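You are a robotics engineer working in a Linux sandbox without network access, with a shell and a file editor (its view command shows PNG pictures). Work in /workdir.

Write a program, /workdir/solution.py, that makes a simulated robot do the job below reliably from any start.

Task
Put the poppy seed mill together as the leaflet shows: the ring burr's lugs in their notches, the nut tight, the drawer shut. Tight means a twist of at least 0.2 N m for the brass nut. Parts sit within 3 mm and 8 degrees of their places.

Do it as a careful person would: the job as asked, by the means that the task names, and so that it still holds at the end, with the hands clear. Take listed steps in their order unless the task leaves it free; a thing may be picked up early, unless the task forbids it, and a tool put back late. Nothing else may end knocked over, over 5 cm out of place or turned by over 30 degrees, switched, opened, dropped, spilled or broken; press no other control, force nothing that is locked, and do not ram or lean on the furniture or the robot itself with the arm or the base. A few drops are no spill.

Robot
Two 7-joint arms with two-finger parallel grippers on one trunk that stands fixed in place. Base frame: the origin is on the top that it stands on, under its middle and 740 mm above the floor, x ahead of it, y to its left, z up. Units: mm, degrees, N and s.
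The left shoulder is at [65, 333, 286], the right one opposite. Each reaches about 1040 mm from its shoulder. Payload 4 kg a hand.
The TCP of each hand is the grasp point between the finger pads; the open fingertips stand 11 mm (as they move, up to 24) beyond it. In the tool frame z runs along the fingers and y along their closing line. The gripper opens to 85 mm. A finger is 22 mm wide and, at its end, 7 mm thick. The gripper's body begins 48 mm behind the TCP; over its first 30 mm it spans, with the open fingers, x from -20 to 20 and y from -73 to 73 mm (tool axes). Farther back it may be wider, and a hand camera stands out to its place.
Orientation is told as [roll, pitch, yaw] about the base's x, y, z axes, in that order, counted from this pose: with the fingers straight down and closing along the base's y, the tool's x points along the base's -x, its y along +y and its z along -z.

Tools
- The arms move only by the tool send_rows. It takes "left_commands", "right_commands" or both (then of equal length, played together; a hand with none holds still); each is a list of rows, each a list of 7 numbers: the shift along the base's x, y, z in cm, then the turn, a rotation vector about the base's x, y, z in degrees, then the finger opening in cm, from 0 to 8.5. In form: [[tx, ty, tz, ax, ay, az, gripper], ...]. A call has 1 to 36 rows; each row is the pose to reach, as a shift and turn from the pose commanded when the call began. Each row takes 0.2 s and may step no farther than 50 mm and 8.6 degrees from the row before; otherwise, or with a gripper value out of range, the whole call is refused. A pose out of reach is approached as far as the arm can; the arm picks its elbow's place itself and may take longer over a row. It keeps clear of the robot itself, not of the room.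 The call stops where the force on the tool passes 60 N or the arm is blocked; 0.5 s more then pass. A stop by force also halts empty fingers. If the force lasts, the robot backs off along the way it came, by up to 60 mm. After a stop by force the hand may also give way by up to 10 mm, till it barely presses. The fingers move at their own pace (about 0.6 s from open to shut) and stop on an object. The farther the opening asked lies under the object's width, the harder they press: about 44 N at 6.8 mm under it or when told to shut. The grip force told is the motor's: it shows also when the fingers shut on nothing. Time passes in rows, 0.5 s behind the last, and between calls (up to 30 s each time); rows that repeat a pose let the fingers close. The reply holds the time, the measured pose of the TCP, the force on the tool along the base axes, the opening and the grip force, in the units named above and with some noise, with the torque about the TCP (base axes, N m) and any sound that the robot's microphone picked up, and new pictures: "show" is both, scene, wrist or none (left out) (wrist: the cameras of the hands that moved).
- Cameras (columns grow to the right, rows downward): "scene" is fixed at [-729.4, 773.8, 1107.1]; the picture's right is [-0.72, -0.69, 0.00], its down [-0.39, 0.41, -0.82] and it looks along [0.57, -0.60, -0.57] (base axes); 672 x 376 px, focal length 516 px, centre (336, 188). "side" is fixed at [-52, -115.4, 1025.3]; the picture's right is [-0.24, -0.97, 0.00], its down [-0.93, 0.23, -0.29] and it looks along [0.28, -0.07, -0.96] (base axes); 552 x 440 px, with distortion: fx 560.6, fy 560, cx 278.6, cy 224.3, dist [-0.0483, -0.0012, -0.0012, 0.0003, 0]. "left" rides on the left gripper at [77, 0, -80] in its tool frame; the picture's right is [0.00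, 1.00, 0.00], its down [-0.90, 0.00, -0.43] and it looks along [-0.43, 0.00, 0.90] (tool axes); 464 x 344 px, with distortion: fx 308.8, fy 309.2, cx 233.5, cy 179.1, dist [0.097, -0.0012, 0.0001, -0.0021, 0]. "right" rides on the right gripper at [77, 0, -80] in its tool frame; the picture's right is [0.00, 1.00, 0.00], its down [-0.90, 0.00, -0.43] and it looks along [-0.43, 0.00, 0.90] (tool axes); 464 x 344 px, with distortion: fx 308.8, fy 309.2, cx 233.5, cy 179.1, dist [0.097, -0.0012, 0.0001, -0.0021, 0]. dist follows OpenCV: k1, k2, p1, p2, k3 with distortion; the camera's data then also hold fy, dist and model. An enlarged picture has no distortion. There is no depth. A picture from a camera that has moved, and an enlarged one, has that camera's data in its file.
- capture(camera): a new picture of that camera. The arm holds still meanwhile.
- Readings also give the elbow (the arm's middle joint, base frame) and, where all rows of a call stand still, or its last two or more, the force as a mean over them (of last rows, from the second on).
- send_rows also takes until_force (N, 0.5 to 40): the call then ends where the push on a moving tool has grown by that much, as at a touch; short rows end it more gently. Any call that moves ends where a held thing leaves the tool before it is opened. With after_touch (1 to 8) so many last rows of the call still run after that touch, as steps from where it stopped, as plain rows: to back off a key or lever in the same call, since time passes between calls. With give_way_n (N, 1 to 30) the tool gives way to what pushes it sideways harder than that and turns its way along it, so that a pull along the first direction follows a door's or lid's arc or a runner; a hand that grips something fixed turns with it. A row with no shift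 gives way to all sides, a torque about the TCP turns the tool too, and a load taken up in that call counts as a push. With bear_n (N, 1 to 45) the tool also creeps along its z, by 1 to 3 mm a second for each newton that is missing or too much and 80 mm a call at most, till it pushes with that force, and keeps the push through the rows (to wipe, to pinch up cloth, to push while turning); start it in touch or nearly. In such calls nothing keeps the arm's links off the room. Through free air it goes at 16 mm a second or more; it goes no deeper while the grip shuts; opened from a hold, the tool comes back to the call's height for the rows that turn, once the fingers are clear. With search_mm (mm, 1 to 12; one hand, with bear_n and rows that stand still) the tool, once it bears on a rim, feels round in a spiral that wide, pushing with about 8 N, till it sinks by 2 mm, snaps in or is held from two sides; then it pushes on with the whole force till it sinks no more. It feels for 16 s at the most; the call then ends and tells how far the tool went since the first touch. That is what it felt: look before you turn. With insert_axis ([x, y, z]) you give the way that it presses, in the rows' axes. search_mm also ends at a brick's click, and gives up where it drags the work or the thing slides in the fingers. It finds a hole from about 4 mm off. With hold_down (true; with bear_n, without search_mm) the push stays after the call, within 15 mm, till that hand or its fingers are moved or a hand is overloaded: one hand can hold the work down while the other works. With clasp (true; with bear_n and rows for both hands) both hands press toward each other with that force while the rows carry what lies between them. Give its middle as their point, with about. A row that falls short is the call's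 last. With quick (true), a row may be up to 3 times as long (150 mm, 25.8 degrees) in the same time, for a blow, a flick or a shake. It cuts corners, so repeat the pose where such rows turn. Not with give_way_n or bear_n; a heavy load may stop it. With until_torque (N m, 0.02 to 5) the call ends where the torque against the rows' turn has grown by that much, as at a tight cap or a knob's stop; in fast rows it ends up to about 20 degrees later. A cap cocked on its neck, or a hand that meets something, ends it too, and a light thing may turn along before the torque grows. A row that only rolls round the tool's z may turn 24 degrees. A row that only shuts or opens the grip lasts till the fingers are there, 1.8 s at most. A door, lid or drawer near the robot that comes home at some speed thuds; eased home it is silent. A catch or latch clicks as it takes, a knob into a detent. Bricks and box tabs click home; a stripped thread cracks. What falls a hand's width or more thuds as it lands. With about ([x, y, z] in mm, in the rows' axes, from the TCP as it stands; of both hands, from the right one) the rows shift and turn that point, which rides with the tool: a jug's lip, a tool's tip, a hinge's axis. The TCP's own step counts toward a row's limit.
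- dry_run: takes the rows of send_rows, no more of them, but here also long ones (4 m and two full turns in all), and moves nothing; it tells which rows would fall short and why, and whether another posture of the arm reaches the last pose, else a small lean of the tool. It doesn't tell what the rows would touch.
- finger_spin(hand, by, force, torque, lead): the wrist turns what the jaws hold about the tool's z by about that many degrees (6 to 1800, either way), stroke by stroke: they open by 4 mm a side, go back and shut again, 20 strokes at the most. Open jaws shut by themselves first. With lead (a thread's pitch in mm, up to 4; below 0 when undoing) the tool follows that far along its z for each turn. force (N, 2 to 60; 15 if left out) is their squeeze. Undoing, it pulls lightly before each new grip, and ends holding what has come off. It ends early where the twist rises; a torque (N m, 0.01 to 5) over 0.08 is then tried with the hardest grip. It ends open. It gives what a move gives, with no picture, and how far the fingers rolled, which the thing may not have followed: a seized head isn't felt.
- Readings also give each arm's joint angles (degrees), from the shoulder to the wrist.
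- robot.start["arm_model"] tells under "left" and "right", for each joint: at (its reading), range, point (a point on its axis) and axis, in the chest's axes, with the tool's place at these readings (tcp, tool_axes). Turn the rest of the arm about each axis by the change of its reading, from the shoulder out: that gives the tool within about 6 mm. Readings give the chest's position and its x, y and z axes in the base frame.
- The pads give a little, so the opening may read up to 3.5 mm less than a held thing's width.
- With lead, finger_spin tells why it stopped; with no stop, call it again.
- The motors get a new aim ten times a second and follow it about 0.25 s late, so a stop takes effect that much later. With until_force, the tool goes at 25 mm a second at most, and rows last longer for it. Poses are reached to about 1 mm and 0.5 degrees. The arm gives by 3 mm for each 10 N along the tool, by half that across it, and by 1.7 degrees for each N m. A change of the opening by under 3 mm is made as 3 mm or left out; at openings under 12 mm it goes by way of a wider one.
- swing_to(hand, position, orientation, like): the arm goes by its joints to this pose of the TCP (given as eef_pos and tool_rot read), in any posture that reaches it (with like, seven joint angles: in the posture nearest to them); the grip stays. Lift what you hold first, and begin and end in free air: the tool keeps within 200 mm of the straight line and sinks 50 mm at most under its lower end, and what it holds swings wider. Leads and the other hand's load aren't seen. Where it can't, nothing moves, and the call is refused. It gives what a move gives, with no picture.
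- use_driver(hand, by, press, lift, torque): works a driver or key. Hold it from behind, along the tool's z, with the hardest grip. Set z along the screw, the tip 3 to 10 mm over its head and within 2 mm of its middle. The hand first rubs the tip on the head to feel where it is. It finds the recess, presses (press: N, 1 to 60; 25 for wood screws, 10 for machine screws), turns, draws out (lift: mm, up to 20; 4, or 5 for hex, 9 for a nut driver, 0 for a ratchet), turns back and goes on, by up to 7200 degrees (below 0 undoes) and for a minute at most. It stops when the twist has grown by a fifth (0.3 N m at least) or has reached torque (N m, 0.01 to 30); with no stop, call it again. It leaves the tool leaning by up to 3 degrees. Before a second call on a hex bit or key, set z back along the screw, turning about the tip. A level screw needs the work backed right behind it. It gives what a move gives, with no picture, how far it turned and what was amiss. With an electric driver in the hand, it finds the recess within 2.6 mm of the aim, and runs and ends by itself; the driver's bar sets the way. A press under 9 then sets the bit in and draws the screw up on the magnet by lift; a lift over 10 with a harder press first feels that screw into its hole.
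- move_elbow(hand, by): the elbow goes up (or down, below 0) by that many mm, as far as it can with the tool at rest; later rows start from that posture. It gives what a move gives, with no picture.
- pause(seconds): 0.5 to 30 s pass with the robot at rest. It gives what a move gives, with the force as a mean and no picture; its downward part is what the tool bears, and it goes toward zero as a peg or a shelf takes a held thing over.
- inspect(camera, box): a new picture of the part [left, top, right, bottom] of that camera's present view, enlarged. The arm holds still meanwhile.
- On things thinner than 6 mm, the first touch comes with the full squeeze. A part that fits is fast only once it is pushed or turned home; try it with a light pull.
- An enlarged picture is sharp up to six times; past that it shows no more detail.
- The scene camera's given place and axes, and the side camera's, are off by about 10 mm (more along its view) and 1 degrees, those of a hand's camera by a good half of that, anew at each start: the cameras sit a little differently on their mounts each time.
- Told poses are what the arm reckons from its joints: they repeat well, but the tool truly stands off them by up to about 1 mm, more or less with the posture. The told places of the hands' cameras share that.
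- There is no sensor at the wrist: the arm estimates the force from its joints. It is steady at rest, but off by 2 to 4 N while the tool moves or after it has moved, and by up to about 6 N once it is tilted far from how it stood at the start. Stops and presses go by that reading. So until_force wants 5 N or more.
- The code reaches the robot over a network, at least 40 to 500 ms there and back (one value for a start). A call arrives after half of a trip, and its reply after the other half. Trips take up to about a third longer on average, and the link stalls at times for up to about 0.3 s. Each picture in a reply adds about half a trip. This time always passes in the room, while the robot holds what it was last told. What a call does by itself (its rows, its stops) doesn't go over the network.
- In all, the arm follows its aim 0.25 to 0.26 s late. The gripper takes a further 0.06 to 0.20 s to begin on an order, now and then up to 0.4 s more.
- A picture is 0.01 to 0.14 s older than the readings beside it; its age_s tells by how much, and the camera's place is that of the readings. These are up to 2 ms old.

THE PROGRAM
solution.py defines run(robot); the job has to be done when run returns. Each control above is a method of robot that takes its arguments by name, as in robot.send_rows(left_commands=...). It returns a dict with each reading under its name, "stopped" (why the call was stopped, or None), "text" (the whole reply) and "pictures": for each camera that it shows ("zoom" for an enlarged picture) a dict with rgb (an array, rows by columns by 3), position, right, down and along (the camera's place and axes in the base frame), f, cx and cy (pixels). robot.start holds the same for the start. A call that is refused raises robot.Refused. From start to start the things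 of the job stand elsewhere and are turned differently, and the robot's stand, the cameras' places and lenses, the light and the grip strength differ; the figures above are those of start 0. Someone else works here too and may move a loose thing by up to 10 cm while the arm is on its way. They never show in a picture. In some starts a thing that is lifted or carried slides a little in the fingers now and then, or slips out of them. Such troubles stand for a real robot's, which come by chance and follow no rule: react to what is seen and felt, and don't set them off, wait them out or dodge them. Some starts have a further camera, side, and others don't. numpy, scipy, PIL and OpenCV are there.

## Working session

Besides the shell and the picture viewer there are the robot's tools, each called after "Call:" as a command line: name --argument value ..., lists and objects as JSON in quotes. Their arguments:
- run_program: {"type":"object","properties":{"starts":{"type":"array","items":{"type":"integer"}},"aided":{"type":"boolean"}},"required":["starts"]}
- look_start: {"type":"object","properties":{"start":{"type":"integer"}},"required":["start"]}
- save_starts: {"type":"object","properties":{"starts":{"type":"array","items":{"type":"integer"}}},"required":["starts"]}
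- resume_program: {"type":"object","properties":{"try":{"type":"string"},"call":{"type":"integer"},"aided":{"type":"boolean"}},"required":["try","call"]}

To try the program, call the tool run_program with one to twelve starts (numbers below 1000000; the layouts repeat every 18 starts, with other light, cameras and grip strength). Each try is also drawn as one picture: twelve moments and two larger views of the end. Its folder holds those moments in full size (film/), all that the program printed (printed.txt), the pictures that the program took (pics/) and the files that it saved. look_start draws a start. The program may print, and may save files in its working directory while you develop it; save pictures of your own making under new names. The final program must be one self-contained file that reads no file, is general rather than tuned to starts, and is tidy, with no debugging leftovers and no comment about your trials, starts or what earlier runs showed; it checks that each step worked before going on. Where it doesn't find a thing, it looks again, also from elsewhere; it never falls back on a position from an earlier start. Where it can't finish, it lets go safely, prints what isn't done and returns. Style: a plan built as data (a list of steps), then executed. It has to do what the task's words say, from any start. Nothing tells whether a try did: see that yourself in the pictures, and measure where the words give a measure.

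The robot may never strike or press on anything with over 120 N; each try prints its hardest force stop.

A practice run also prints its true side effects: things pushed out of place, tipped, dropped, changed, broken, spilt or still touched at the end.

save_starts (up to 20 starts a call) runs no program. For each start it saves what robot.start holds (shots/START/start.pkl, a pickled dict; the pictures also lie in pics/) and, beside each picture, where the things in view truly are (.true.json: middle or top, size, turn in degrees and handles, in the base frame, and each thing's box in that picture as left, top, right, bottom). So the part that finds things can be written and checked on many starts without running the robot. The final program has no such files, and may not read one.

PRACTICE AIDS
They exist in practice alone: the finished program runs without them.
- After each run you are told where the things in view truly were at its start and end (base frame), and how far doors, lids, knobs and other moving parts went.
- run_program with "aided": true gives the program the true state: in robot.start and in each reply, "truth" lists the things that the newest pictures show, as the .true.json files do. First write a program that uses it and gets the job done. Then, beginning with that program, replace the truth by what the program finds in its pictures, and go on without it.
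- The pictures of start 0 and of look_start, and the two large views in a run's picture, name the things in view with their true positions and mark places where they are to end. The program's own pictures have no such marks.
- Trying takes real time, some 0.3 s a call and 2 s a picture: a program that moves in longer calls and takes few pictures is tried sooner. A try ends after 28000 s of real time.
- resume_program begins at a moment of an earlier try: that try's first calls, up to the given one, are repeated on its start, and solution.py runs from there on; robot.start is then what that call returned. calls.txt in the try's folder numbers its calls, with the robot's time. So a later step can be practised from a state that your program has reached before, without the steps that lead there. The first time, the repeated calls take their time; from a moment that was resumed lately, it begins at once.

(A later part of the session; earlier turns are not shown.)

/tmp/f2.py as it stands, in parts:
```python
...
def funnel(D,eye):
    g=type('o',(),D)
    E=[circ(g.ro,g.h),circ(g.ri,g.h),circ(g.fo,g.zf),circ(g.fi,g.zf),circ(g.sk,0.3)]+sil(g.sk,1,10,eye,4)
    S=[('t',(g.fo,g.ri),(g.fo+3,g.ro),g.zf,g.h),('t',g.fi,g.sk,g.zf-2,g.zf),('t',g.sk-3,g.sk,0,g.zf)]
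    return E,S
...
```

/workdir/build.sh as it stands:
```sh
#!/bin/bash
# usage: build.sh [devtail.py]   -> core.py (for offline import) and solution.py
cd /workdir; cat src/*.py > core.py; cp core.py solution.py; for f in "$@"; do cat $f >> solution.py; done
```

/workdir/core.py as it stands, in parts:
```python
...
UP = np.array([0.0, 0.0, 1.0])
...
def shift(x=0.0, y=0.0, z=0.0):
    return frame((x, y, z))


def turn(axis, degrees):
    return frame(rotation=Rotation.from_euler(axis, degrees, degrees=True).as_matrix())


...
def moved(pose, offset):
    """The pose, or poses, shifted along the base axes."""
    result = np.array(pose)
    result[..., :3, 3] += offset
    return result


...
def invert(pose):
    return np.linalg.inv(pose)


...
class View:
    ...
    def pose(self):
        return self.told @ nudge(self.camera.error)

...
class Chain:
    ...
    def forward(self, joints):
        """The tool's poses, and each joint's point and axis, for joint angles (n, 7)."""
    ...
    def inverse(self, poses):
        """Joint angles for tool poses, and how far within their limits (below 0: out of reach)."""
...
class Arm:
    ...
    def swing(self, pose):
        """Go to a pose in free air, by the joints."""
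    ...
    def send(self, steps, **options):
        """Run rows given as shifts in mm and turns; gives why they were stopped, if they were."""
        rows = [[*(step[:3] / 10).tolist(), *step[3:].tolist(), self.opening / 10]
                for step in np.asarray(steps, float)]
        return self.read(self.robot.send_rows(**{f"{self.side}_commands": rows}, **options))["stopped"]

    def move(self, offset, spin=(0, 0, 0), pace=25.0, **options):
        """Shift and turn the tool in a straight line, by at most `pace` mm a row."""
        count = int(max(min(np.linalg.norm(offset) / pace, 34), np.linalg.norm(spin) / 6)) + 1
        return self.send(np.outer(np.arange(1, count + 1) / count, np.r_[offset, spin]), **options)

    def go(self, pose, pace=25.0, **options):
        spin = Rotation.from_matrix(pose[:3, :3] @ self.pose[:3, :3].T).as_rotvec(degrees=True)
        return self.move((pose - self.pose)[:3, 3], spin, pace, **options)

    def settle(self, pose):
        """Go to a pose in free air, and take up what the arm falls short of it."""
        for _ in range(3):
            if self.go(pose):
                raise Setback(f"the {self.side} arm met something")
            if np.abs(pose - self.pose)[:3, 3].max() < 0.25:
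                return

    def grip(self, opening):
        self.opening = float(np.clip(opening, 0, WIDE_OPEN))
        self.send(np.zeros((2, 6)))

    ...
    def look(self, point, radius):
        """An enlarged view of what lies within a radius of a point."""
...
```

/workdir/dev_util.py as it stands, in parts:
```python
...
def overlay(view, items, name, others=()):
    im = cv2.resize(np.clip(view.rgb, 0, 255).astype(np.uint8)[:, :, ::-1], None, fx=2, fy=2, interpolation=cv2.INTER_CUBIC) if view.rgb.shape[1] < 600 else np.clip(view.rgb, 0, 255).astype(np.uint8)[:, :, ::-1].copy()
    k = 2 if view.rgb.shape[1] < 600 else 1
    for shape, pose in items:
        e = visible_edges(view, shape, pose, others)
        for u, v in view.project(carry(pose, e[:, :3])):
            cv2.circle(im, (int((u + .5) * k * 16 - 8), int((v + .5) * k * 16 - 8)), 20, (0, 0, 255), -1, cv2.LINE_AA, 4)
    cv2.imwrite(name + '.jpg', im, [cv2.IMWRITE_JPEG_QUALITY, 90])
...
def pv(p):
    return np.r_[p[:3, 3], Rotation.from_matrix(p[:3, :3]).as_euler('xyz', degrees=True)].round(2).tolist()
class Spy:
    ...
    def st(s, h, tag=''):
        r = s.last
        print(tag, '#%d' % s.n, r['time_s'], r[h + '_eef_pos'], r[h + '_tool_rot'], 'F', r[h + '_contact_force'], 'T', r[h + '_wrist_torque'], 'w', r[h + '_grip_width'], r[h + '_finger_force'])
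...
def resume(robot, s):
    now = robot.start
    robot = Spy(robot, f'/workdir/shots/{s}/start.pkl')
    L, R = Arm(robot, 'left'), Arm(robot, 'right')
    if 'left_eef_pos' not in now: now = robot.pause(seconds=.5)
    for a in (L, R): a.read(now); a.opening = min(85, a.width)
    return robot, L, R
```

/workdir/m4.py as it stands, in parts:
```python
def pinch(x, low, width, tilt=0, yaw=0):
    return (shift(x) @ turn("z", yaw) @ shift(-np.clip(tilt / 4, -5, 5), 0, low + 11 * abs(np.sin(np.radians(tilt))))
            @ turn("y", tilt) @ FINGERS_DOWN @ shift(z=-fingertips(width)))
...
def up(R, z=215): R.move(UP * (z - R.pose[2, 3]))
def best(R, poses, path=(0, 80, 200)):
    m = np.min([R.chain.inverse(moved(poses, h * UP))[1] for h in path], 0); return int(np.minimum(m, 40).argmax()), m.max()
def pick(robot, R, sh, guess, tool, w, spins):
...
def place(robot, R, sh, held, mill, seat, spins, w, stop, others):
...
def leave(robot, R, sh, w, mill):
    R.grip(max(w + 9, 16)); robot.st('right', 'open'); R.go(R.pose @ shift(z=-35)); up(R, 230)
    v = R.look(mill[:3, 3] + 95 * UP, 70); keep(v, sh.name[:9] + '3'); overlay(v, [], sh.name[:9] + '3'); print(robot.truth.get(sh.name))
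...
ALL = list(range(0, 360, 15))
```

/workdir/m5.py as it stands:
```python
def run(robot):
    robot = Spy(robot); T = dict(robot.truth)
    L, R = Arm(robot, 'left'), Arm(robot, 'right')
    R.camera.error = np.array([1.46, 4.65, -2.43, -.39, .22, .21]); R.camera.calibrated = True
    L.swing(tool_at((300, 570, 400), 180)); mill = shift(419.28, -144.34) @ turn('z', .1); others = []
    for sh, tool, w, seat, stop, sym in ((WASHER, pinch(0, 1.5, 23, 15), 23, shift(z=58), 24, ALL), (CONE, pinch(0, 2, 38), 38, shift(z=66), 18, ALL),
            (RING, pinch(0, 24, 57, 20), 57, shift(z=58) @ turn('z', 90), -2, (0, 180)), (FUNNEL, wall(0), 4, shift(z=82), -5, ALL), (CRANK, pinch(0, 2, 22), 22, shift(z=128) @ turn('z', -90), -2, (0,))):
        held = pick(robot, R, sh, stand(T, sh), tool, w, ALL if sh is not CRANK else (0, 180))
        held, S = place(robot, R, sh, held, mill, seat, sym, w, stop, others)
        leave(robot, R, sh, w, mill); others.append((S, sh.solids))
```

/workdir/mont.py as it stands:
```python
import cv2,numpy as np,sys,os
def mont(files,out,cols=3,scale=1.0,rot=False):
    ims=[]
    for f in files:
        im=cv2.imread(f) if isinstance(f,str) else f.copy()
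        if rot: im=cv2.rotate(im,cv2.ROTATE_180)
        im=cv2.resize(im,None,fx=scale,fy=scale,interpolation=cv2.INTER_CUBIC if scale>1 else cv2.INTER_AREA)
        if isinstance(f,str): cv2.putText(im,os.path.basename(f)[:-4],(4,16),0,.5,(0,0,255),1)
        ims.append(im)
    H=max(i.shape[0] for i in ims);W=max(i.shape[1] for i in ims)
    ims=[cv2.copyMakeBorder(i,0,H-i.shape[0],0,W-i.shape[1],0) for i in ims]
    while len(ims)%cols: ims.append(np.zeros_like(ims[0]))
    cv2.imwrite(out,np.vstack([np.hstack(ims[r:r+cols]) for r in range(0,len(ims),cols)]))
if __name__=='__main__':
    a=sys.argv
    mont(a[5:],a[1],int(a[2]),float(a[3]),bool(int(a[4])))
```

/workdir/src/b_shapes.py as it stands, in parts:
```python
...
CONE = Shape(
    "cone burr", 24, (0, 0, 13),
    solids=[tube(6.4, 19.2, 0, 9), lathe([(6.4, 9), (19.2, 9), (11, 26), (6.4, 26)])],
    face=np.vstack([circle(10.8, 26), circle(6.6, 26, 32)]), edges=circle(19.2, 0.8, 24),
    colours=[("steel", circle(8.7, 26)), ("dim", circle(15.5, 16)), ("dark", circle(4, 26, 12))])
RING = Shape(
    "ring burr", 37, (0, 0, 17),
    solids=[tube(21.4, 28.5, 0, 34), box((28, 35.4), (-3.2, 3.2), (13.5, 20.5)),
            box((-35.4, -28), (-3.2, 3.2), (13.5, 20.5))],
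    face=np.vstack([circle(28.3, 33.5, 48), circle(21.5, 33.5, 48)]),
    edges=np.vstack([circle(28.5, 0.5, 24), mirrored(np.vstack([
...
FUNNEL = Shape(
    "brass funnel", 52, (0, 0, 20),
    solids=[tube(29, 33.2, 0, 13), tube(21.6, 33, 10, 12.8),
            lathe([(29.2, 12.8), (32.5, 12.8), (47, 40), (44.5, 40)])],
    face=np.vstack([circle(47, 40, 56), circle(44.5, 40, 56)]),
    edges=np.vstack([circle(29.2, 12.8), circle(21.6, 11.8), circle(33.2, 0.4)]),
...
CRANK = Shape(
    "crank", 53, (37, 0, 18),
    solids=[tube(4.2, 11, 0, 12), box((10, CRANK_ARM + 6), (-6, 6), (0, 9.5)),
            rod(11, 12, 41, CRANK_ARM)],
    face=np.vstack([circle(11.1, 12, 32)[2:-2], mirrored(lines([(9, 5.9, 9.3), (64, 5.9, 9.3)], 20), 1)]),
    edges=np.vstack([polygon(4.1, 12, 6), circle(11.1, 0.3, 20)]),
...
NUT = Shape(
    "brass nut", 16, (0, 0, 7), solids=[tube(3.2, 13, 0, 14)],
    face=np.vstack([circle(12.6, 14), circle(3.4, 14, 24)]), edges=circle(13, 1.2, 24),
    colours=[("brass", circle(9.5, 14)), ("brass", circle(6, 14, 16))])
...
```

Call:
run_program --starts '[7]' --aided true

```text
start 7: the program crashed; ended at 254 s after 150 calls; force stops 0; side effects: none; picture: runs/012_start7/film.png
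truly, at the start (base frame, mm): thrust washer middle [223.0, -205.0, 4.0], turned -66.0 degrees; cone burr middle [311.0, -215.0, 13.0], turned -96.0 degrees; ring burr middle [401.0, -306.0, 17.0], turned -49.0 degrees; brass funnel middle [392.0, 66.0, 20.0], turned -69.0 degrees; crank middle [227.0, -286.0, 21.0], turned -109.0 degrees; seed drawer middle [207.0, -33.0, 19.0], turned 138.0 degrees; brass nut middle [142.0, -211.0, 7.0], turned -143.0 degrees; leaflet middle [625.0, -125.0, 133.0], turned -91.0 degrees; sugar snowman middle [410.0, 175.0, 24.0], turned -90.0 degrees; gingerbread tree middle [502.0, 265.0, 50.0], turned -90.0 degrees
truly, at the end (base frame, mm): thrust washer middle [420.0, -145.0, 62.0], turned -122.0 degrees; cone burr middle [420.0, -144.0, 79.0], turned -149.0 degrees; ring burr middle [420.0, -144.0, 75.0], turned 88.0 degrees; brass funnel middle [420.0, -145.0, 102.0], turned -108.0 degrees; crank middle [227.0, -286.0, 21.0], turned -109.0 degrees; seed drawer middle [207.0, -33.0, 19.0], turned 138.0 degrees; brass nut middle [142.0, -211.0, 7.0], turned -143.0 degrees; iced cake board middle [370.0, 465.0, 11.0], turned -90.0 degrees; leaflet middle [625.0, -125.0, 133.0], turned -91.0 degrees
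er); short by 19.0 mm and 0.0 degrees)
    #145 send_rows right hand out of reach, approached as far as the arm can: row 1 (row 1: joint 4, 7 at its end (1 is at the shoulder); short by 15.0 mm and 0.0 degrees)
    #146 send_rows right hand out of reach, approached as far as the arm can: row 1 (row 1: joint 4, 7 at its end (1 is at the shoulder); short by 22.0 mm and 0.0 degrees)
    #147 send_rows right hand out of reach, approached as far as the arm can: row 1 (row 1: joint 4, 7 at its end (1 is at the shoulder); short by 22.0 mm and 0.0 degrees)
grip #148 250.7 [242.2, -247.7, 95.2] [0.6, 0.6, 71.8] F [0.3, -1.1, 1.3] T [0.05, -0.07, -0.14] w 0.0 18.9
up #150 253.8 [242.8, -247.2, 215.6] [0.5, 0.6, 71.7] F [0.5, -0.5, 0.0] T [0.08, -0.04, -0.09] w 0.0 18.5
Traceback (most recent call last):
ValueError: not enough values to unpack (expected 2, got 0)

During handling of the above exception, another exception occurred:

Traceback (most recent call last):
  File "solution.py", line 859, in run
    held, S = place(robot, R, sh, held, mill, seat, sym, w, stop, others)
              ~~~~~^^^^^^^^^^^^^^^^^^^^^^^^^^^^^^^^^^^^^^^^^^^^^^^^^^^^^^
  File "solution.py", line 834, in place
    P = np.array([mill @ seat @ turn('z', a) @ invert(held) for a in spins]); i, m = best(R, P, (0, 100)); S = mill @ seat @ turn('z', spins[i])
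                                               ~~~~~~^^^^^^
  File "solution.py", line 57, in invert
    return np.linalg.inv(pose)
           ~~~~~~~~~~~~~^^^^^^
numpy.linalg.LinAlgError: 0-dimensional array given. Array must be at least two-dimensional
```

```bash
cd /workdir; grep -v "out of reach" runs/012_start7/printed.txt | cut -c1-210 | head -50; cd runs/012_start7; python3 ../../mont.py ../../v/a.png 4 0.5 1 thrust*[123].jpg cone*0.jpg cone*[123].jpg ring*0.jpg ring*[123].jpg brass*0.jpg brass*[123].jpg
```

```text
== thrust washer [222.37, -205.32, 0.0, 0.0, 0.0, -66.0] 0.96 60 5.4669963441151594
grip #11 30.6 [224.3, -206.3, 27.3] [0.0, 15.0, -5.8] F [0.5, -0.4, 0.8] T [-0.01, -0.03, -0.04] w 22.0 22.7
up #13 33.9 [224.3, -206.2, 214.6] [-0.1, 15.0, -5.8] F [0.5, -0.2, -0.2] T [0.04, 0.1, 0.12] w 22.0 22.6
in hand [0.41, -0.4, -0.03, -0.42, 0.18, -0.0] 0.62
mill [-0.39, 0.35, 0.19, 0.0, 0.0, 0.08] 0.82
in #22 46.3 [420.7, -146.3, 108.9] [0.0, 14.7, -44.6] F [0.8, 0.4, 1.7] T [-0.1, 0.16, 0.11] w 21.6 22.5
   part [0.28, 0.37, 23.67, -0.16, 0.03, 0.1]
open #23 47.6 [420.7, -146.3, 109.0] [0.0, 14.7, -44.6] F [0.8, 0.4, 1.7] T [-0.11, 0.15, 0.11] w 31.7 0.0
{'name': 'thrust washer', 'centre': [420.0, -145.0, 62.0], 'size': [23.0, 23.0, 8.0], 'yaw': -122.0, 'tilt': 0, 'foot_top_z': [58.0, 66.0]}
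== cone burr [310.15, -214.53, 0.0, 0.0, 0.0, -96.0] 0.79 135 6.803762081393188
grip #36 74.5 [310.4, -215.2, 24.2] [0.2, -0.1, 39.5] F [1.7, -0.6, 1.6] T [-0.02, 0.24, 0.15] w 37.6 22.6
    #37 send_rows stopped in row 4 (right hand): the held thing left the tool; the commanded pose is now the measured one
up #38 78.0 [310.8, -214.7, 215.3] [0.2, -0.1, 39.5] F [0.3, -1.7, 0.8] T [0.2, -0.07, -0.05] w 0.0 17.9
== cone burr [314.01, -212.8, -0.0, 0.0, 0.0, -96.0] 0.81 135 6.699806795291465
grip #48 88.7 [314.4, -212.4, 24.1] [0.2, -0.3, 39.0] F [-0.5, -0.4, 1.0] T [0.03, 0.11, -0.08] w 38.0 22.4
up #50 92.0 [314.6, -212.9, 215.1] [0.2, -0.3, 39.0] F [0.9, -0.2, -0.6] T [-0.06, 0.16, 0.09] w 38.0 23.1
in hand [-0.89, 0.11, 0.39, 0.25, 0.39, 0.0] 0.75
mill [-0.59, 0.17, 0.19, 0.0, 0.0, 0.12] 0.79
in #58 117.0 [418.4, -144.0, 107.9] [0.0, 0.4, -15.3] F [0.2, -0.4, 0.9] T [0.01, -0.14, -0.02] w 38.0 23.2
   part [-0.5, -0.42, 18.08, 0.04, 0.32, -0.3]
open #59 118.2 [418.4, -144.0, 108.0] [0.0, 0.4, -15.3] F [0.3, -1.0, 1.4] T [0.09, -0.04, 0.06] w 47.5 0.0
{'name': 'cone burr', 'centre': [420.0, -144.0, 79.0], 'size': [39.0, 39.0, 26.0], 'yaw': -149.0, 'tilt': 0, 'foot_top_z': [66.0, 92.0]}
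== ring burr [399.04, -304.4, 0.03, 0.0, 0.0, -49.94] 0.8 345 27.401115612335616
grip #72 132.3 [400.0, -306.4, 46.4] [-0.2, 20.1, -65.0] F [1.0, -0.8, -0.2] T [0.07, -0.04, 0.24] w 57.2 23.2
up #74 135.4 [399.4, -306.2, 215.4] [-0.3, 20.1, -65.0] F [-0.3, -0.3, -4.2] T [0.12, -0.01, 0.1] w 57.2 23.6
in hand [0.66, -0.85, 0.55, 0.34, -0.53, -1.21] 0.69
mill [0.22, 0.03, 0.08, 0.0, 0.0, -0.04] 0.69
    #84 send_rows stopped in row 35 (right hand): the force on the tool changed by as much as was asked; the commanded pose now lies on the row's line, as far along as the tool got
in #84 162.7 [418.9, -143.2, 105.7] [-0.7, 20.4, 76.0] F [0.8, -1.4, -0.8] T [0.23, 0.14, 0.29] w 56.3 21.6
   part [-0.24, 0.01, 2.09, 0.05, -0.15, -0.1]
open #85 163.9 [418.9, -143.2, 105.7] [-0.7, 20.4, 76.0] F [0.6, -1.7, 1.8] T [0.36, 0.13, 0.09] w 66.4 0.2
{'name': 'ring burr', 'centre': [420.0, -144.0, 75.0], 'size': [72.0, 58.0, 34.0], 'yaw': 88.0, 'tilt': 0, 'foot_top_z': [58.0, 92.0]}
== brass funnel [390.63, 66.4, -0.04, 0.0, 0.0, -69.0] 0.88 225 45.816892296770675
grip #98 182.3 [346.1, 85.7, 44.1] [28.9, 0.0, -113.6] F [1.0, 0.3, 2.0] T [-0.14, 0.19, 0.09] w 4.9 21.0
up #100 185.4 [346.7, 85.1, 215.4] [28.8, -0.1, -113.7] F [1.1, -0.1, -0.3] T [-0.12, 0.23, 0.0] w 4.9 21.1
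in hand [-1.63, -1.34, 0.2, -0.99, 0.89, -0.01] 0.77
mill [-0.1, 0.51, -0.24, 0.0, 0.0, 0.11] 0.68
    #110 send_rows stopped in row 25 (right hand): the force on the tool changed by as much as was asked; the commanded pose now lies on the row's line, as far along as the tool got
in #110 197.7 [395.1, -105.1, 135.9] [30.1, -0.3, -150.1] F [-0.1, -0.9, 2.8] T [0.17, 0.03, 0.08] w 4.9 21.4
   part [0.98, -0.17, 11.53, -0.14, 0.04, -0.09]
open #111 198.8 [395.1, -105.0, 135.9] [30.1, -0.3, -150.1] F [0.0, -0.7, 1.9] T [0.22, -0.07, 0.09] w 16.0 0.1
{'name': 'brass funnel', 'centre': [420.0, -145.0, 102.0], 'size': [96.0, 96.0, 40.0], 'yaw': -108.0, 'tilt': 0, 'foot_top_z': [82.0, 122.0]}
== crank [238.85, -249.28, -0.0, 0.0, 0.0, -108.28] 0.88 180 -7.685603773411231
grip #124 216.7 [242.9, -249.2, 95.0] [0.8, 0.7, 71.1] F [0.3, -0.9, -0.2] T [-0.02, -0.08, -0.08] w 0.0 18.7
up #126 219.7 [242.7, -248.6, 214.8] [0.8, 0.4, 71.1] F [0.4, -0.8, 0.1] T [0.03, -0.02, -0.11] w 0.0 17.8
== crank [238.86, -249.34, -0.0, 0.0, 0.0, -108.26] 0.9 180 -7.587893072356792
grip #136 233.7 [242.3, -247.7, 94.8] [0.7, 0.7, 71.8] F [-0.2, -0.5, -0.3] T [0.01, 0.06, 0.19] w 0.0 18.0
up #138 236.7 [242.8, -247.6, 214.9] [0.4, 0.6, 71.9] F [0.4, -0.8, 0.5] T [0.08, 0.06, 0.05] w 0.0 19.0
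== crank [238.91, -249.47, -0.0, 0.0, 0.0, -108.29] 0.9 180 -7.590457508402096
grip #148 250.7 [242.2, -247.7, 95.2] [0.6, 0.6, 71.8] F [0.3, -1.1, 1.3] T [0.05, -0.07, -0.14] w 0.0 18.9
```

View /workdir/v/a.png

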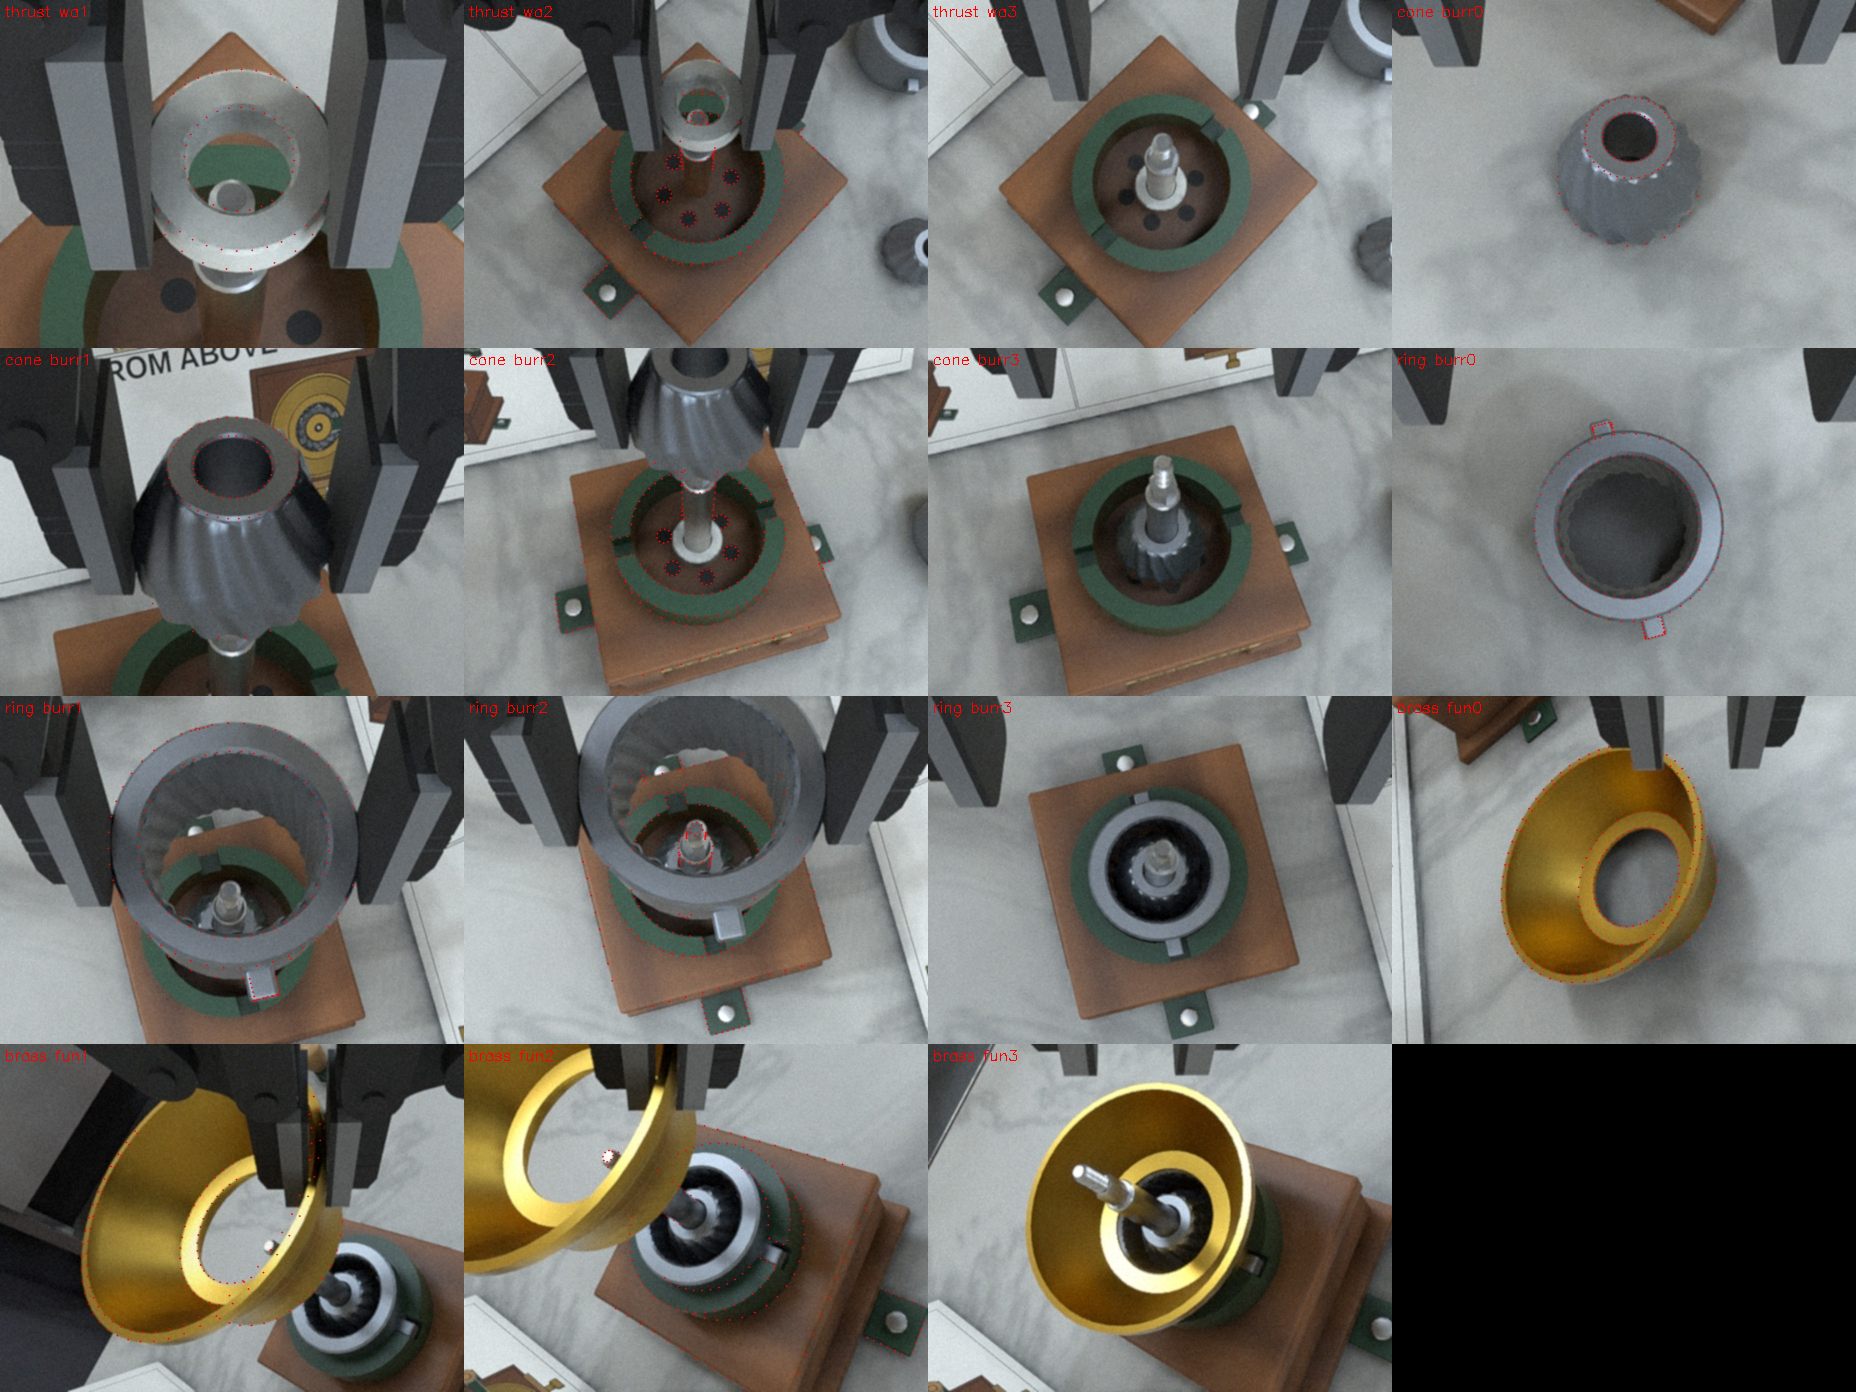

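```bash
cd /workdir
cat > m6.py <<'EOF'
def run(robot):
    robot, L, R = resume(robot, 7)
    R.camera.error = np.array([1.46, 4.65, -2.43, -.39, .22, .21]); R.camera.calibrated = True
    mill = shift(419.28, -144.34) @ turn('z', .1); others = [(mill @ shift(z=82), FUNNEL.solids), (mill @ shift(z=58), RING.solids), (mill @ shift(z=66), CONE.solids)]
    held = pick(robot, R, CRANK, shift(238.9, -249.3) @ turn('z', -108.3), pinch(0, 2, 22, 20, 180), 22, (0,))
    held, S = place(robot, R, CRANK, held, mill, shift(z=128) @ turn('z', -90), (0,), 22, 13, others)
    R.settle(moved(S @ invert(held), 13 * UP)); robot.st('right', 'settled'); print('   part', pv(invert(S) @ R.pose @ held))
    v = R.look(mill[:3, 3] + 145 * UP, 25); overlay(v, [(CRANK, R.pose @ held)], 'crank4')
    r = R.move(UP * -16, pace=1, until_force=7); robot.st('right', 'in'); print('   part', pv(invert(S) @ R.pose @ held))
    if (invert(S) @ R.pose @ held)[2, 3] > 4:
        R.send(np.zeros((2, 6)), bear_n=9, search_mm=3, insert_axis=[0, 0, -1]); robot.st('right', 'search'); print('   part', pv(invert(S) @ R.pose @ held))
    v = R.look(mill[:3, 3] + 135 * UP, 25); overlay(v, [(CRANK, R.pose @ held)], 'crank5')
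    leave(robot, R, CRANK, 22, mill)
    held = pick(robot, R, NUT, shift(141.2, -210.4), pinch(0, 2, 26, 25), 26, ALL)
    P = np.array([shift(340, -330) @ turn('z', a) @ invert(held) for a in ALL]); i, m = best(R, P)
    R.swing(moved(P[i], 180 * UP)); R.go(moved(P[i], 10 * UP)); R.move(-12 * UP, pace=2, until_force=7); robot.st('right', 'put'); print(pv(R.pose @ held)); R.grip(38); up(R)
    held = pick(robot, R, NUT, shift(340, -330), pinch(0, 2, 26), 26, ALL)
    held, S = place(robot, R, NUT, held, mill, shift(z=140), (0, 45, 90, 135, 180, 225, 270, 315), 26, 17, others)
    R.settle(moved(S @ invert(held), 17 * UP)); robot.st('right', 'settled'); print('   part', pv(invert(S) @ R.pose @ held))
    r = R.move(UP * -16, pace=1, until_force=6); robot.st('right', 'in'); print('   part', pv(invert(S) @ R.pose @ held))
    v = R.look(mill[:3, 3] + 155 * UP, 25); overlay(v, [(NUT, R.pose @ held)], 'nut5'); print(robot.truth.get(NUT.name), R.joints)
EOF
./build.sh dev_util.py m4.py m6.py; sed -n 110,116p runs/012_start7/calls.txt
```

```text
110 197.7 s send_rows
111 198.8 s send_rows
112 199.8 s send_rows
113 200.9 s send_rows
114 200.9 s inspect
115 202.4 s send_rows
116 207.8 s swing_to
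```

Call:
resume_program --try "012_start7" --call 113 --aided true

```text
start 7: the program crashed; ended at 299 s after 67 calls; force stops 0; side effects: mill nut is still touched; picture: runs/013_start7/film.png
truly, at the start (base frame, mm): thrust washer middle [223.0, -205.0, 4.0], turned -66.0 degrees; cone burr middle [311.0, -215.0, 13.0], turned -96.0 degrees; ring burr middle [401.0, -306.0, 17.0], turned -49.0 degrees; brass funnel middle [392.0, 66.0, 20.0], turned -69.0 degrees; crank middle [227.0, -286.0, 21.0], turned -109.0 degrees; seed drawer middle [207.0, -33.0, 19.0], turned 138.0 degrees; brass nut middle [142.0, -211.0, 7.0], turned -143.0 degrees; leaflet middle [625.0, -125.0, 133.0], turned -91.0 degrees; sugar snowman middle [410.0, 175.0, 24.0], turned -90.0 degrees; gingerbread tree middle [502.0, 265.0, 50.0], turned -90.0 degrees
truly, at the end (base frame, mm): thrust washer middle [420.0, -145.0, 62.0], turned -122.0 degrees; cone burr middle [420.0, -144.0, 79.0], turned -149.0 degrees; ring burr middle [420.0, -144.0, 75.0], turned 88.0 degrees; brass funnel middle [420.0, -145.0, 102.0], turned -108.0 degrees; crank middle [420.0, -184.0, 145.0], turned -90.0 degrees; seed drawer middle [207.0, -33.0, 19.0], turned 138.0 degrees; brass nut middle [150.0, -219.0, 195.0], turned -132.0 degrees; iced cake board middle [370.0, 465.0, 11.0], turned -90.0 degrees
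z': [120.0, 170.0]}
== brass nut [141.48, -210.58, 0.0, 0.0, 0.0, 0.0] 0.95 120 -1.2657977861335326
    #39 send_rows right hand out of reach, approached as far as the arm can: row 1 (row 1: joint 4, 7 at its end (1 is at the shoulder); short by 8.0 mm and 0.0 degrees)
grip #40 250.5 [137.2, -202.5, 36.0] [0.0, 25.0, 119.8] F [0.0, -0.4, 2.3] T [0.13, 0.0, 0.03] w 0.0 18.7
up #42 253.6 [136.5, -202.5, 214.5] [-0.1, 24.8, 119.8] F [0.1, -1.6, 1.5] T [0.18, 0.07, -0.15] w 0.0 18.3
== brass nut [150.28, -219.36, 0.0, 0.0, 0.0, 0.0] 0.94 120 -1.208998663860939
    #51 send_rows right hand out of reach, approached as far as the arm can: row 1 (row 1: joint 4, 7 at its end (1 is at the shoulder); short by 24.0 mm and 0.0 degrees)
grip #52 263.7 [142.5, -205.9, 49.6] [0.5, 25.1, 120.3] F [0.8, -0.7, 3.0] T [0.03, 0.27, 0.02] w 0.0 18.7
up #54 266.8 [142.5, -206.3, 215.1] [0.3, 24.9, 120.3] F [-0.9, -1.1, 1.2] T [0.18, -0.06, 0.11] w 0.0 19.0
== brass nut [149.45, -219.12, -0.0, 0.0, 0.0, 0.0] 0.91 345 -1.507630082343212
grip #64 295.9 [154.7, -220.3, 27.9] [-0.2, 24.8, -14.8] F [-0.8, -0.5, -0.6] T [-0.1, -0.17, 0.13] w 26.8 23.1
up #66 299.2 [153.9, -220.2, 214.9] [-0.1, 24.9, -14.7] F [0.0, -0.9, -0.8] T [0.32, -0.18, -0.2] w 26.8 22.7
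Traceback (most recent call last):
  File "solution.py", line 866, in run
    R.swing(moved(P[i], 180 * UP)); R.go(moved(P[i], 10 * UP)); R.move(-12 * UP, pace=2, until_force=7); robot.st('right', 'put'); print(pv(R.pose @ held)); R.grip(38); up(R)
    ~~~~~~~^^^^^^^^^^^^^^^^^^^^^^^
  File "solution.py", line 669, in swing
    reply = self.read(self.robot.swing_to(hand=self.side, position=pose[:3, 3].tolist(),
                      ~~~~~~~~~~~~~~~~~~~^^^^^^^^^^^^^^^^^^^^^^^^^^^^^^^^^^^^^^^^^^^^^^^
  File "solution.py", line 795, in call
    rep = getattr(s._r, name)(**kw); s.n += 1; s._t(rep)
Refused: it found no way there; nothing moved
```

```bash
cd /workdir; grep -v "out of reach" runs/013_start7/printed.txt | cut -c1-250 | head -14; tail -12 runs/013_start7/calls.txt; cd runs/013_start7; python3 ../../mont.py ../../v/a.png 3 0.6 1 crank[012345].jpg
```

```text
== crank [238.89, -249.29, 0.0, 0.0, 0.0, -108.38] 0.93 0 3.657954162557047
grip #8 216.3 [239.6, -246.3, 29.0] [-0.1, 20.0, 71.9] F [0.6, -1.2, 2.2] T [0.15, 0.12, 0.16] w 22.3 23.2
up #10 219.7 [239.7, -245.8, 215.1] [-0.2, 19.8, 72.0] F [0.8, -1.4, 0.2] T [0.19, 0.08, -0.17] w 22.3 23.6
in hand [-0.49, -0.05, 0.31, 0.3, 0.22, -0.11] 0.83
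mill [-0.21, -0.35, -0.02, 0.0, 0.0, -0.12] 0.43
in #20 228.7 [419.4, -142.0, 169.3] [0.2, 20.6, 90.5] F [1.1, -1.5, 0.4] T [0.25, 0.19, -0.07] w 22.3 22.7
   part [0.46, 0.27, 12.74, 0.02, -0.48, -0.1]
settled #23 231.2 [419.3, -142.6, 169.6] [0.2, 20.3, 90.5] F [0.4, -1.6, 0.4] T [0.27, 0.08, -0.08] w 22.3 23.1
   part [0.91, 0.16, 13.02, 0.02, -0.18, -0.1]
    #25 send_rows stopped in row 17 (right hand): the force on the tool changed by as much as was asked; the commanded pose now lies on the row's line, as far along as the tool got
in #25 235.6 [419.3, -141.2, 156.8] [0.2, 20.3, 90.5] F [-0.6, -0.8, 2.1] T [0.18, 0.01, -0.05] w 22.3 23.1
   part [-0.49, 0.17, 0.22, 0.02, -0.18, -0.1]
open #27 236.8 [419.9, -142.1, 156.9] [0.2, 20.3, 90.9] F [0.1, -1.5, 2.2] T [0.3, 0.09, 0.01] w 30.8 0.1
{'name': 'crank', 'centre': [420.0, -184.0, 145.0], 'size': [96.0, 23.0, 41.0], 'yaw': -90.0, 'tilt': 5, 'foot_top_z': [120.0, 170.0]}
168 268.2 s send_rows
169 284.5 s swing_to
170 286.0 s send_rows
171 286.8 s send_rows
172 286.8 s inspect
173 288.1 s send_rows
174 288.9 s send_rows
175 289.6 s send_rows
176 294.7 s send_rows
177 295.9 s send_rows
178 297.2 s send_rows
179 299.2 s send_rows
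```

View /workdir/v/a.png

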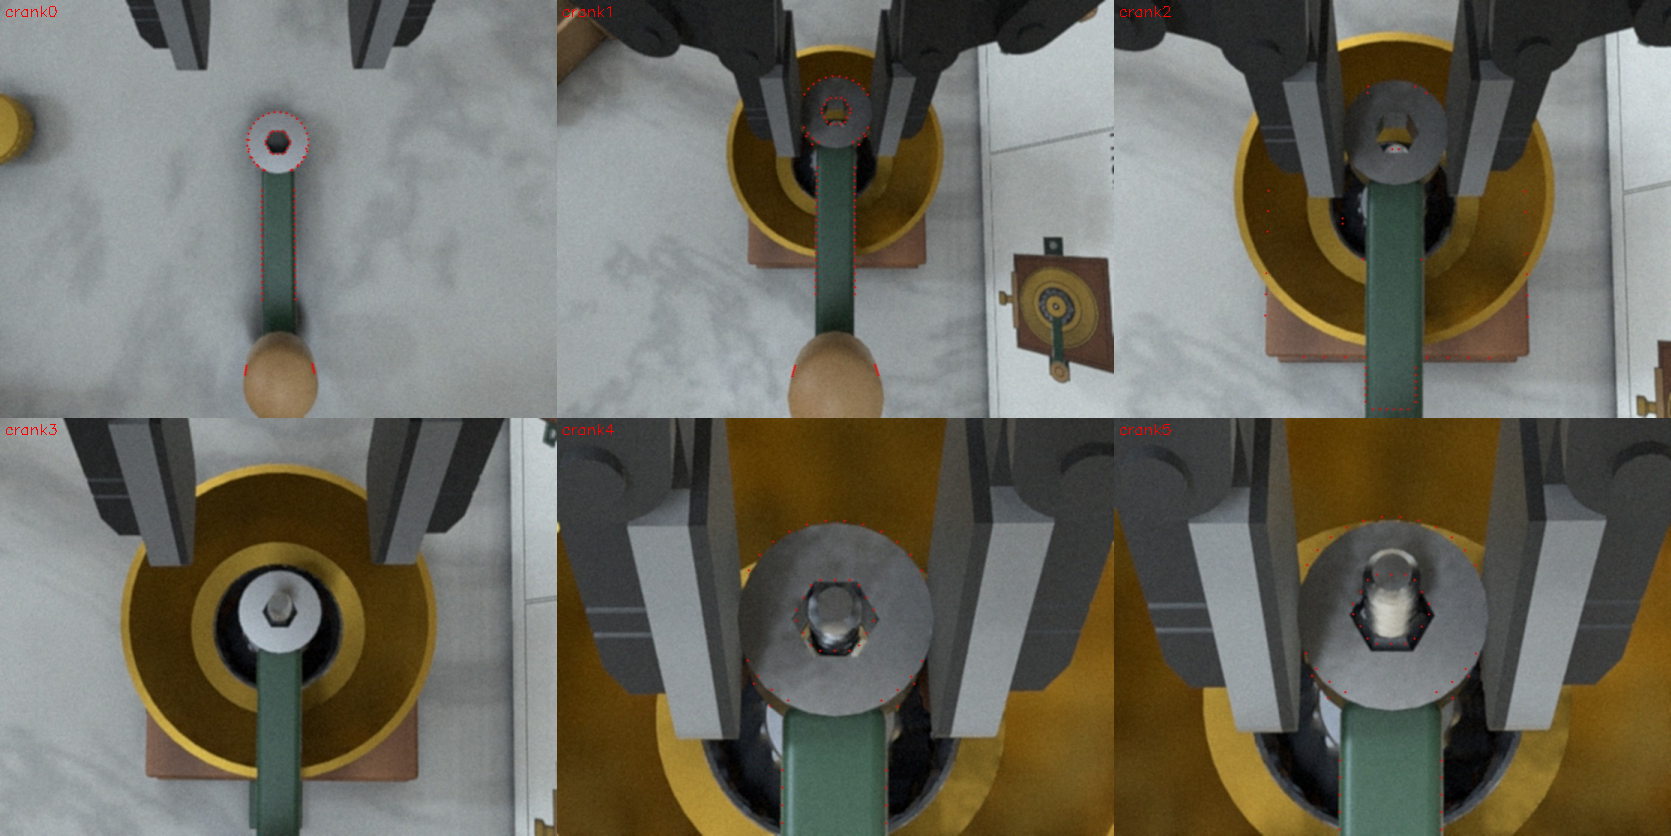

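```bash
cd /workdir && cat > m7.py <<'EOF'
def run(robot):
    robot, L, R = resume(robot, 7)
    R.camera.error = np.array([1.46, 4.65, -2.43, -.39, .22, .21]); R.camera.calibrated = True
    mill = shift(419.28, -144.34) @ turn('z', .1); others = [(mill @ shift(z=82), FUNNEL.solids), (mill @ shift(z=58), RING.solids), (mill @ shift(z=128) @ turn('z', -90), CRANK.solids)]
    held = invert(pinch(0, 2, 26, 25)); print(R.joints, R.chain.inverse(R.pose[None]))
    P = np.array([shift(340, -330) @ turn('z', a) @ invert(held) for a in ALL]); i, m = best(R, P)
    goal = moved(P[i], 180 * UP); q = R.chain.inverse(goal[None])[0][0]; print(q)
    path = R.chain.forward(np.linspace(R.joints, q, 7))[0]; print(path[:, :3, 3].round())
    for k in (6, 3, 2, 1):
        try: R.swing(path[k]); print('ok', k); break
        except robot.Refused as e: print(k, e)
    R.swing(goal)
    R.go(moved(P[i], 10 * UP)); R.move(-12 * UP, pace=2, until_force=7); robot.st('right', 'put'); print(pv(R.pose @ held)); R.grip(38); up(R)
    held = pick(robot, R, NUT, shift(340, -330), pinch(0, 2, 26), 26, ALL)
    held, S = place(robot, R, NUT, held, mill, shift(z=140), (0, 45, 90, 135, 180, 225, 270, 315), 26, 19, others)
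    for d in ([.3, 0, 0], [.3, 0, 0], [.3, 0, 0], [-.3, 0, 0], [-.3, 0, 0], [-.3, 0, 0], [0, .5, 0], [0, .5, 0], [0, -.5, 0], [0, -.5, 0], [0, 0, 0], [0, 0, 0], [0, 0, 1], [0, 0, 1], [0, 0, -1], [0, 0, -1]):
        p = R.pose[:3, 3].copy(); R.move(np.array(d, float)); print(d, R.pose[:3, 3] - p, R.joints)
    R.settle(moved(S @ invert(held), 17 * UP)); robot.st('right', 'settled'); print('   part', pv(invert(S) @ R.pose @ held))
    r = R.move(UP * -16, pace=1, until_force=6); robot.st('right', 'in'); print('   part', pv(invert(S) @ R.pose @ held))
    v = R.look(mill[:3, 3] + 155 * UP, 25); overlay(v, [(NUT, R.pose @ held)], 'nut5'); print(robot.truth.get(NUT.name), R.joints)
EOF
./build.sh dev_util.py m4.py m7.py
```

```text
(no output)
```

Call:
resume_program --try "013_start7" --call 179 --aided true

```text
start 7: the program crashed; ended at 324 s after 14 calls; force stops 0; side effects: none; picture: runs/014_start7/film.png
truly, at the start (base frame, mm): thrust washer middle [223.0, -205.0, 4.0], turned -66.0 degrees; cone burr middle [311.0, -215.0, 13.0], turned -96.0 degrees; ring burr middle [401.0, -306.0, 17.0], turned -49.0 degrees; brass funnel middle [392.0, 66.0, 20.0], turned -69.0 degrees; crank middle [227.0, -286.0, 21.0], turned -109.0 degrees; seed drawer middle [207.0, -33.0, 19.0], turned 138.0 degrees; brass nut middle [142.0, -211.0, 7.0], turned -143.0 degrees; leaflet middle [625.0, -125.0, 133.0], turned -91.0 degrees; sugar snowman middle [410.0, 175.0, 24.0], turned -90.0 degrees; gingerbread tree middle [502.0, 265.0, 50.0], turned -90.0 degrees
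truly, at the end (base frame, mm): cone burr middle [420.0, -144.0, 79.0], turned -149.0 degrees; ring burr middle [420.0, -144.0, 75.0], turned 88.0 degrees; brass funnel middle [420.0, -145.0, 102.0], turned -108.0 degrees; crank middle [454.0, -164.0, 146.0], turned -30.0 degrees; seed drawer middle [207.0, -33.0, 19.0], turned 138.0 degrees; brass nut middle [238.0, -228.0, 7.0], turned 108.0 degrees; leaflet middle [625.0, -125.0, 133.0], turned -91.0 degrees; gingerbread wall middle [414.0, 705.0, 40.0], turned -90.0 degrees; gingerbread roof middle [265.0, 672.0, 10.0], turned -90.0 degrees; iced cake board middle [370.0, 465.0, 11.0], turned -90.0 degrees; biscuit rack middle [435.0, 705.0, 10.0], turned -90.0 degrees
[ -40.9   54.8 -112.9  130.7   25.1   75.1   75.9] (array([[ 18.94,   0.04,   0.  , 132.13, -14.33,  69.6 , 153.98]]), array([12.87]))
[  22.35   14.21    0.    116.47   21.45   66.65 -138.96]
[[ 154. -220.  215.]
 [ 163. -225.  185.]
 [ 184. -239.  161.]
 [ 215. -258.  148.]
 [ 256. -279.  151.]
 [ 300. -302.  172.]
 [ 341. -325.  208.]]
6 it found no way there; nothing moved
3 it found no way there; nothing moved
2 it found no way there; nothing moved
1 it found no way there; nothing moved
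    #2 send_rows heard: thud
put #3 315.0 [341.2, -325.1, 26.3] [0.2, 25.1, 75.0] F [0.0, -0.1, 1.8] T [0.06, 0.04, 0.25] w 26.5 0.0
[339.79, -330.0, -1.88, 0.18, 0.1, 74.92]
Traceback (most recent call last):
  File "solution.py", line 864, in run
    held = pick(robot, R, NUT, shift(340, -330), pinch(0, 2, 26), 26, ALL)
  File "solution.py", line 825, in pick
    v = R.look(carry(guess, np.array([sh.middle]))[0], sh.size + 20); p, s = detect(v, sh); overlay(v, [(sh, p)], sh.name[:9] + '0')
                                                                      ^^^^
TypeError: cannot unpack non-iterable NoneType object
```

```bash
cd /workdir; cut -c1-220 runs/014_start7/printed.txt | head -32; tail -3 runs/014_start7/calls.txt
```

```text
[ -40.9   54.8 -112.9  130.7   25.1   75.1   75.9] (array([[ 18.94,   0.04,   0.  , 132.13, -14.33,  69.6 , 153.98]]), array([12.87]))
[  22.35   14.21    0.    116.47   21.45   66.65 -138.96]
[[ 154. -220.  215.]
 [ 163. -225.  185.]
 [ 184. -239.  161.]
 [ 215. -258.  148.]
 [ 256. -279.  151.]
 [ 300. -302.  172.]
 [ 341. -325.  208.]]
6 it found no way there; nothing moved
3 it found no way there; nothing moved
2 it found no way there; nothing moved
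1 it found no way there; nothing moved
    #2 send_rows heard: thud
put #3 315.0 [341.2, -325.1, 26.3] [0.2, 25.1, 75.0] F [0.0, -0.1, 1.8] T [0.06, 0.04, 0.25] w 26.5 0.0
[339.79, -330.0, -1.88, 0.18, 0.1, 74.92]
Traceback (most recent call last):
  File "solution.py", line 864, in run
    held = pick(robot, R, NUT, shift(340, -330), pinch(0, 2, 26), 26, ALL)
  File "solution.py", line 825, in pick
    v = R.look(carry(guess, np.array([sh.middle]))[0], sh.size + 20); p, s = detect(v, sh); overlay(v, [(sh, p)], sh.name[:9] + '0')
                                                                      ^^^^
TypeError: cannot unpack non-iterable NoneType object
187 322.9 s send_rows
188 323.7 s send_rows
189 323.7 s inspect
```

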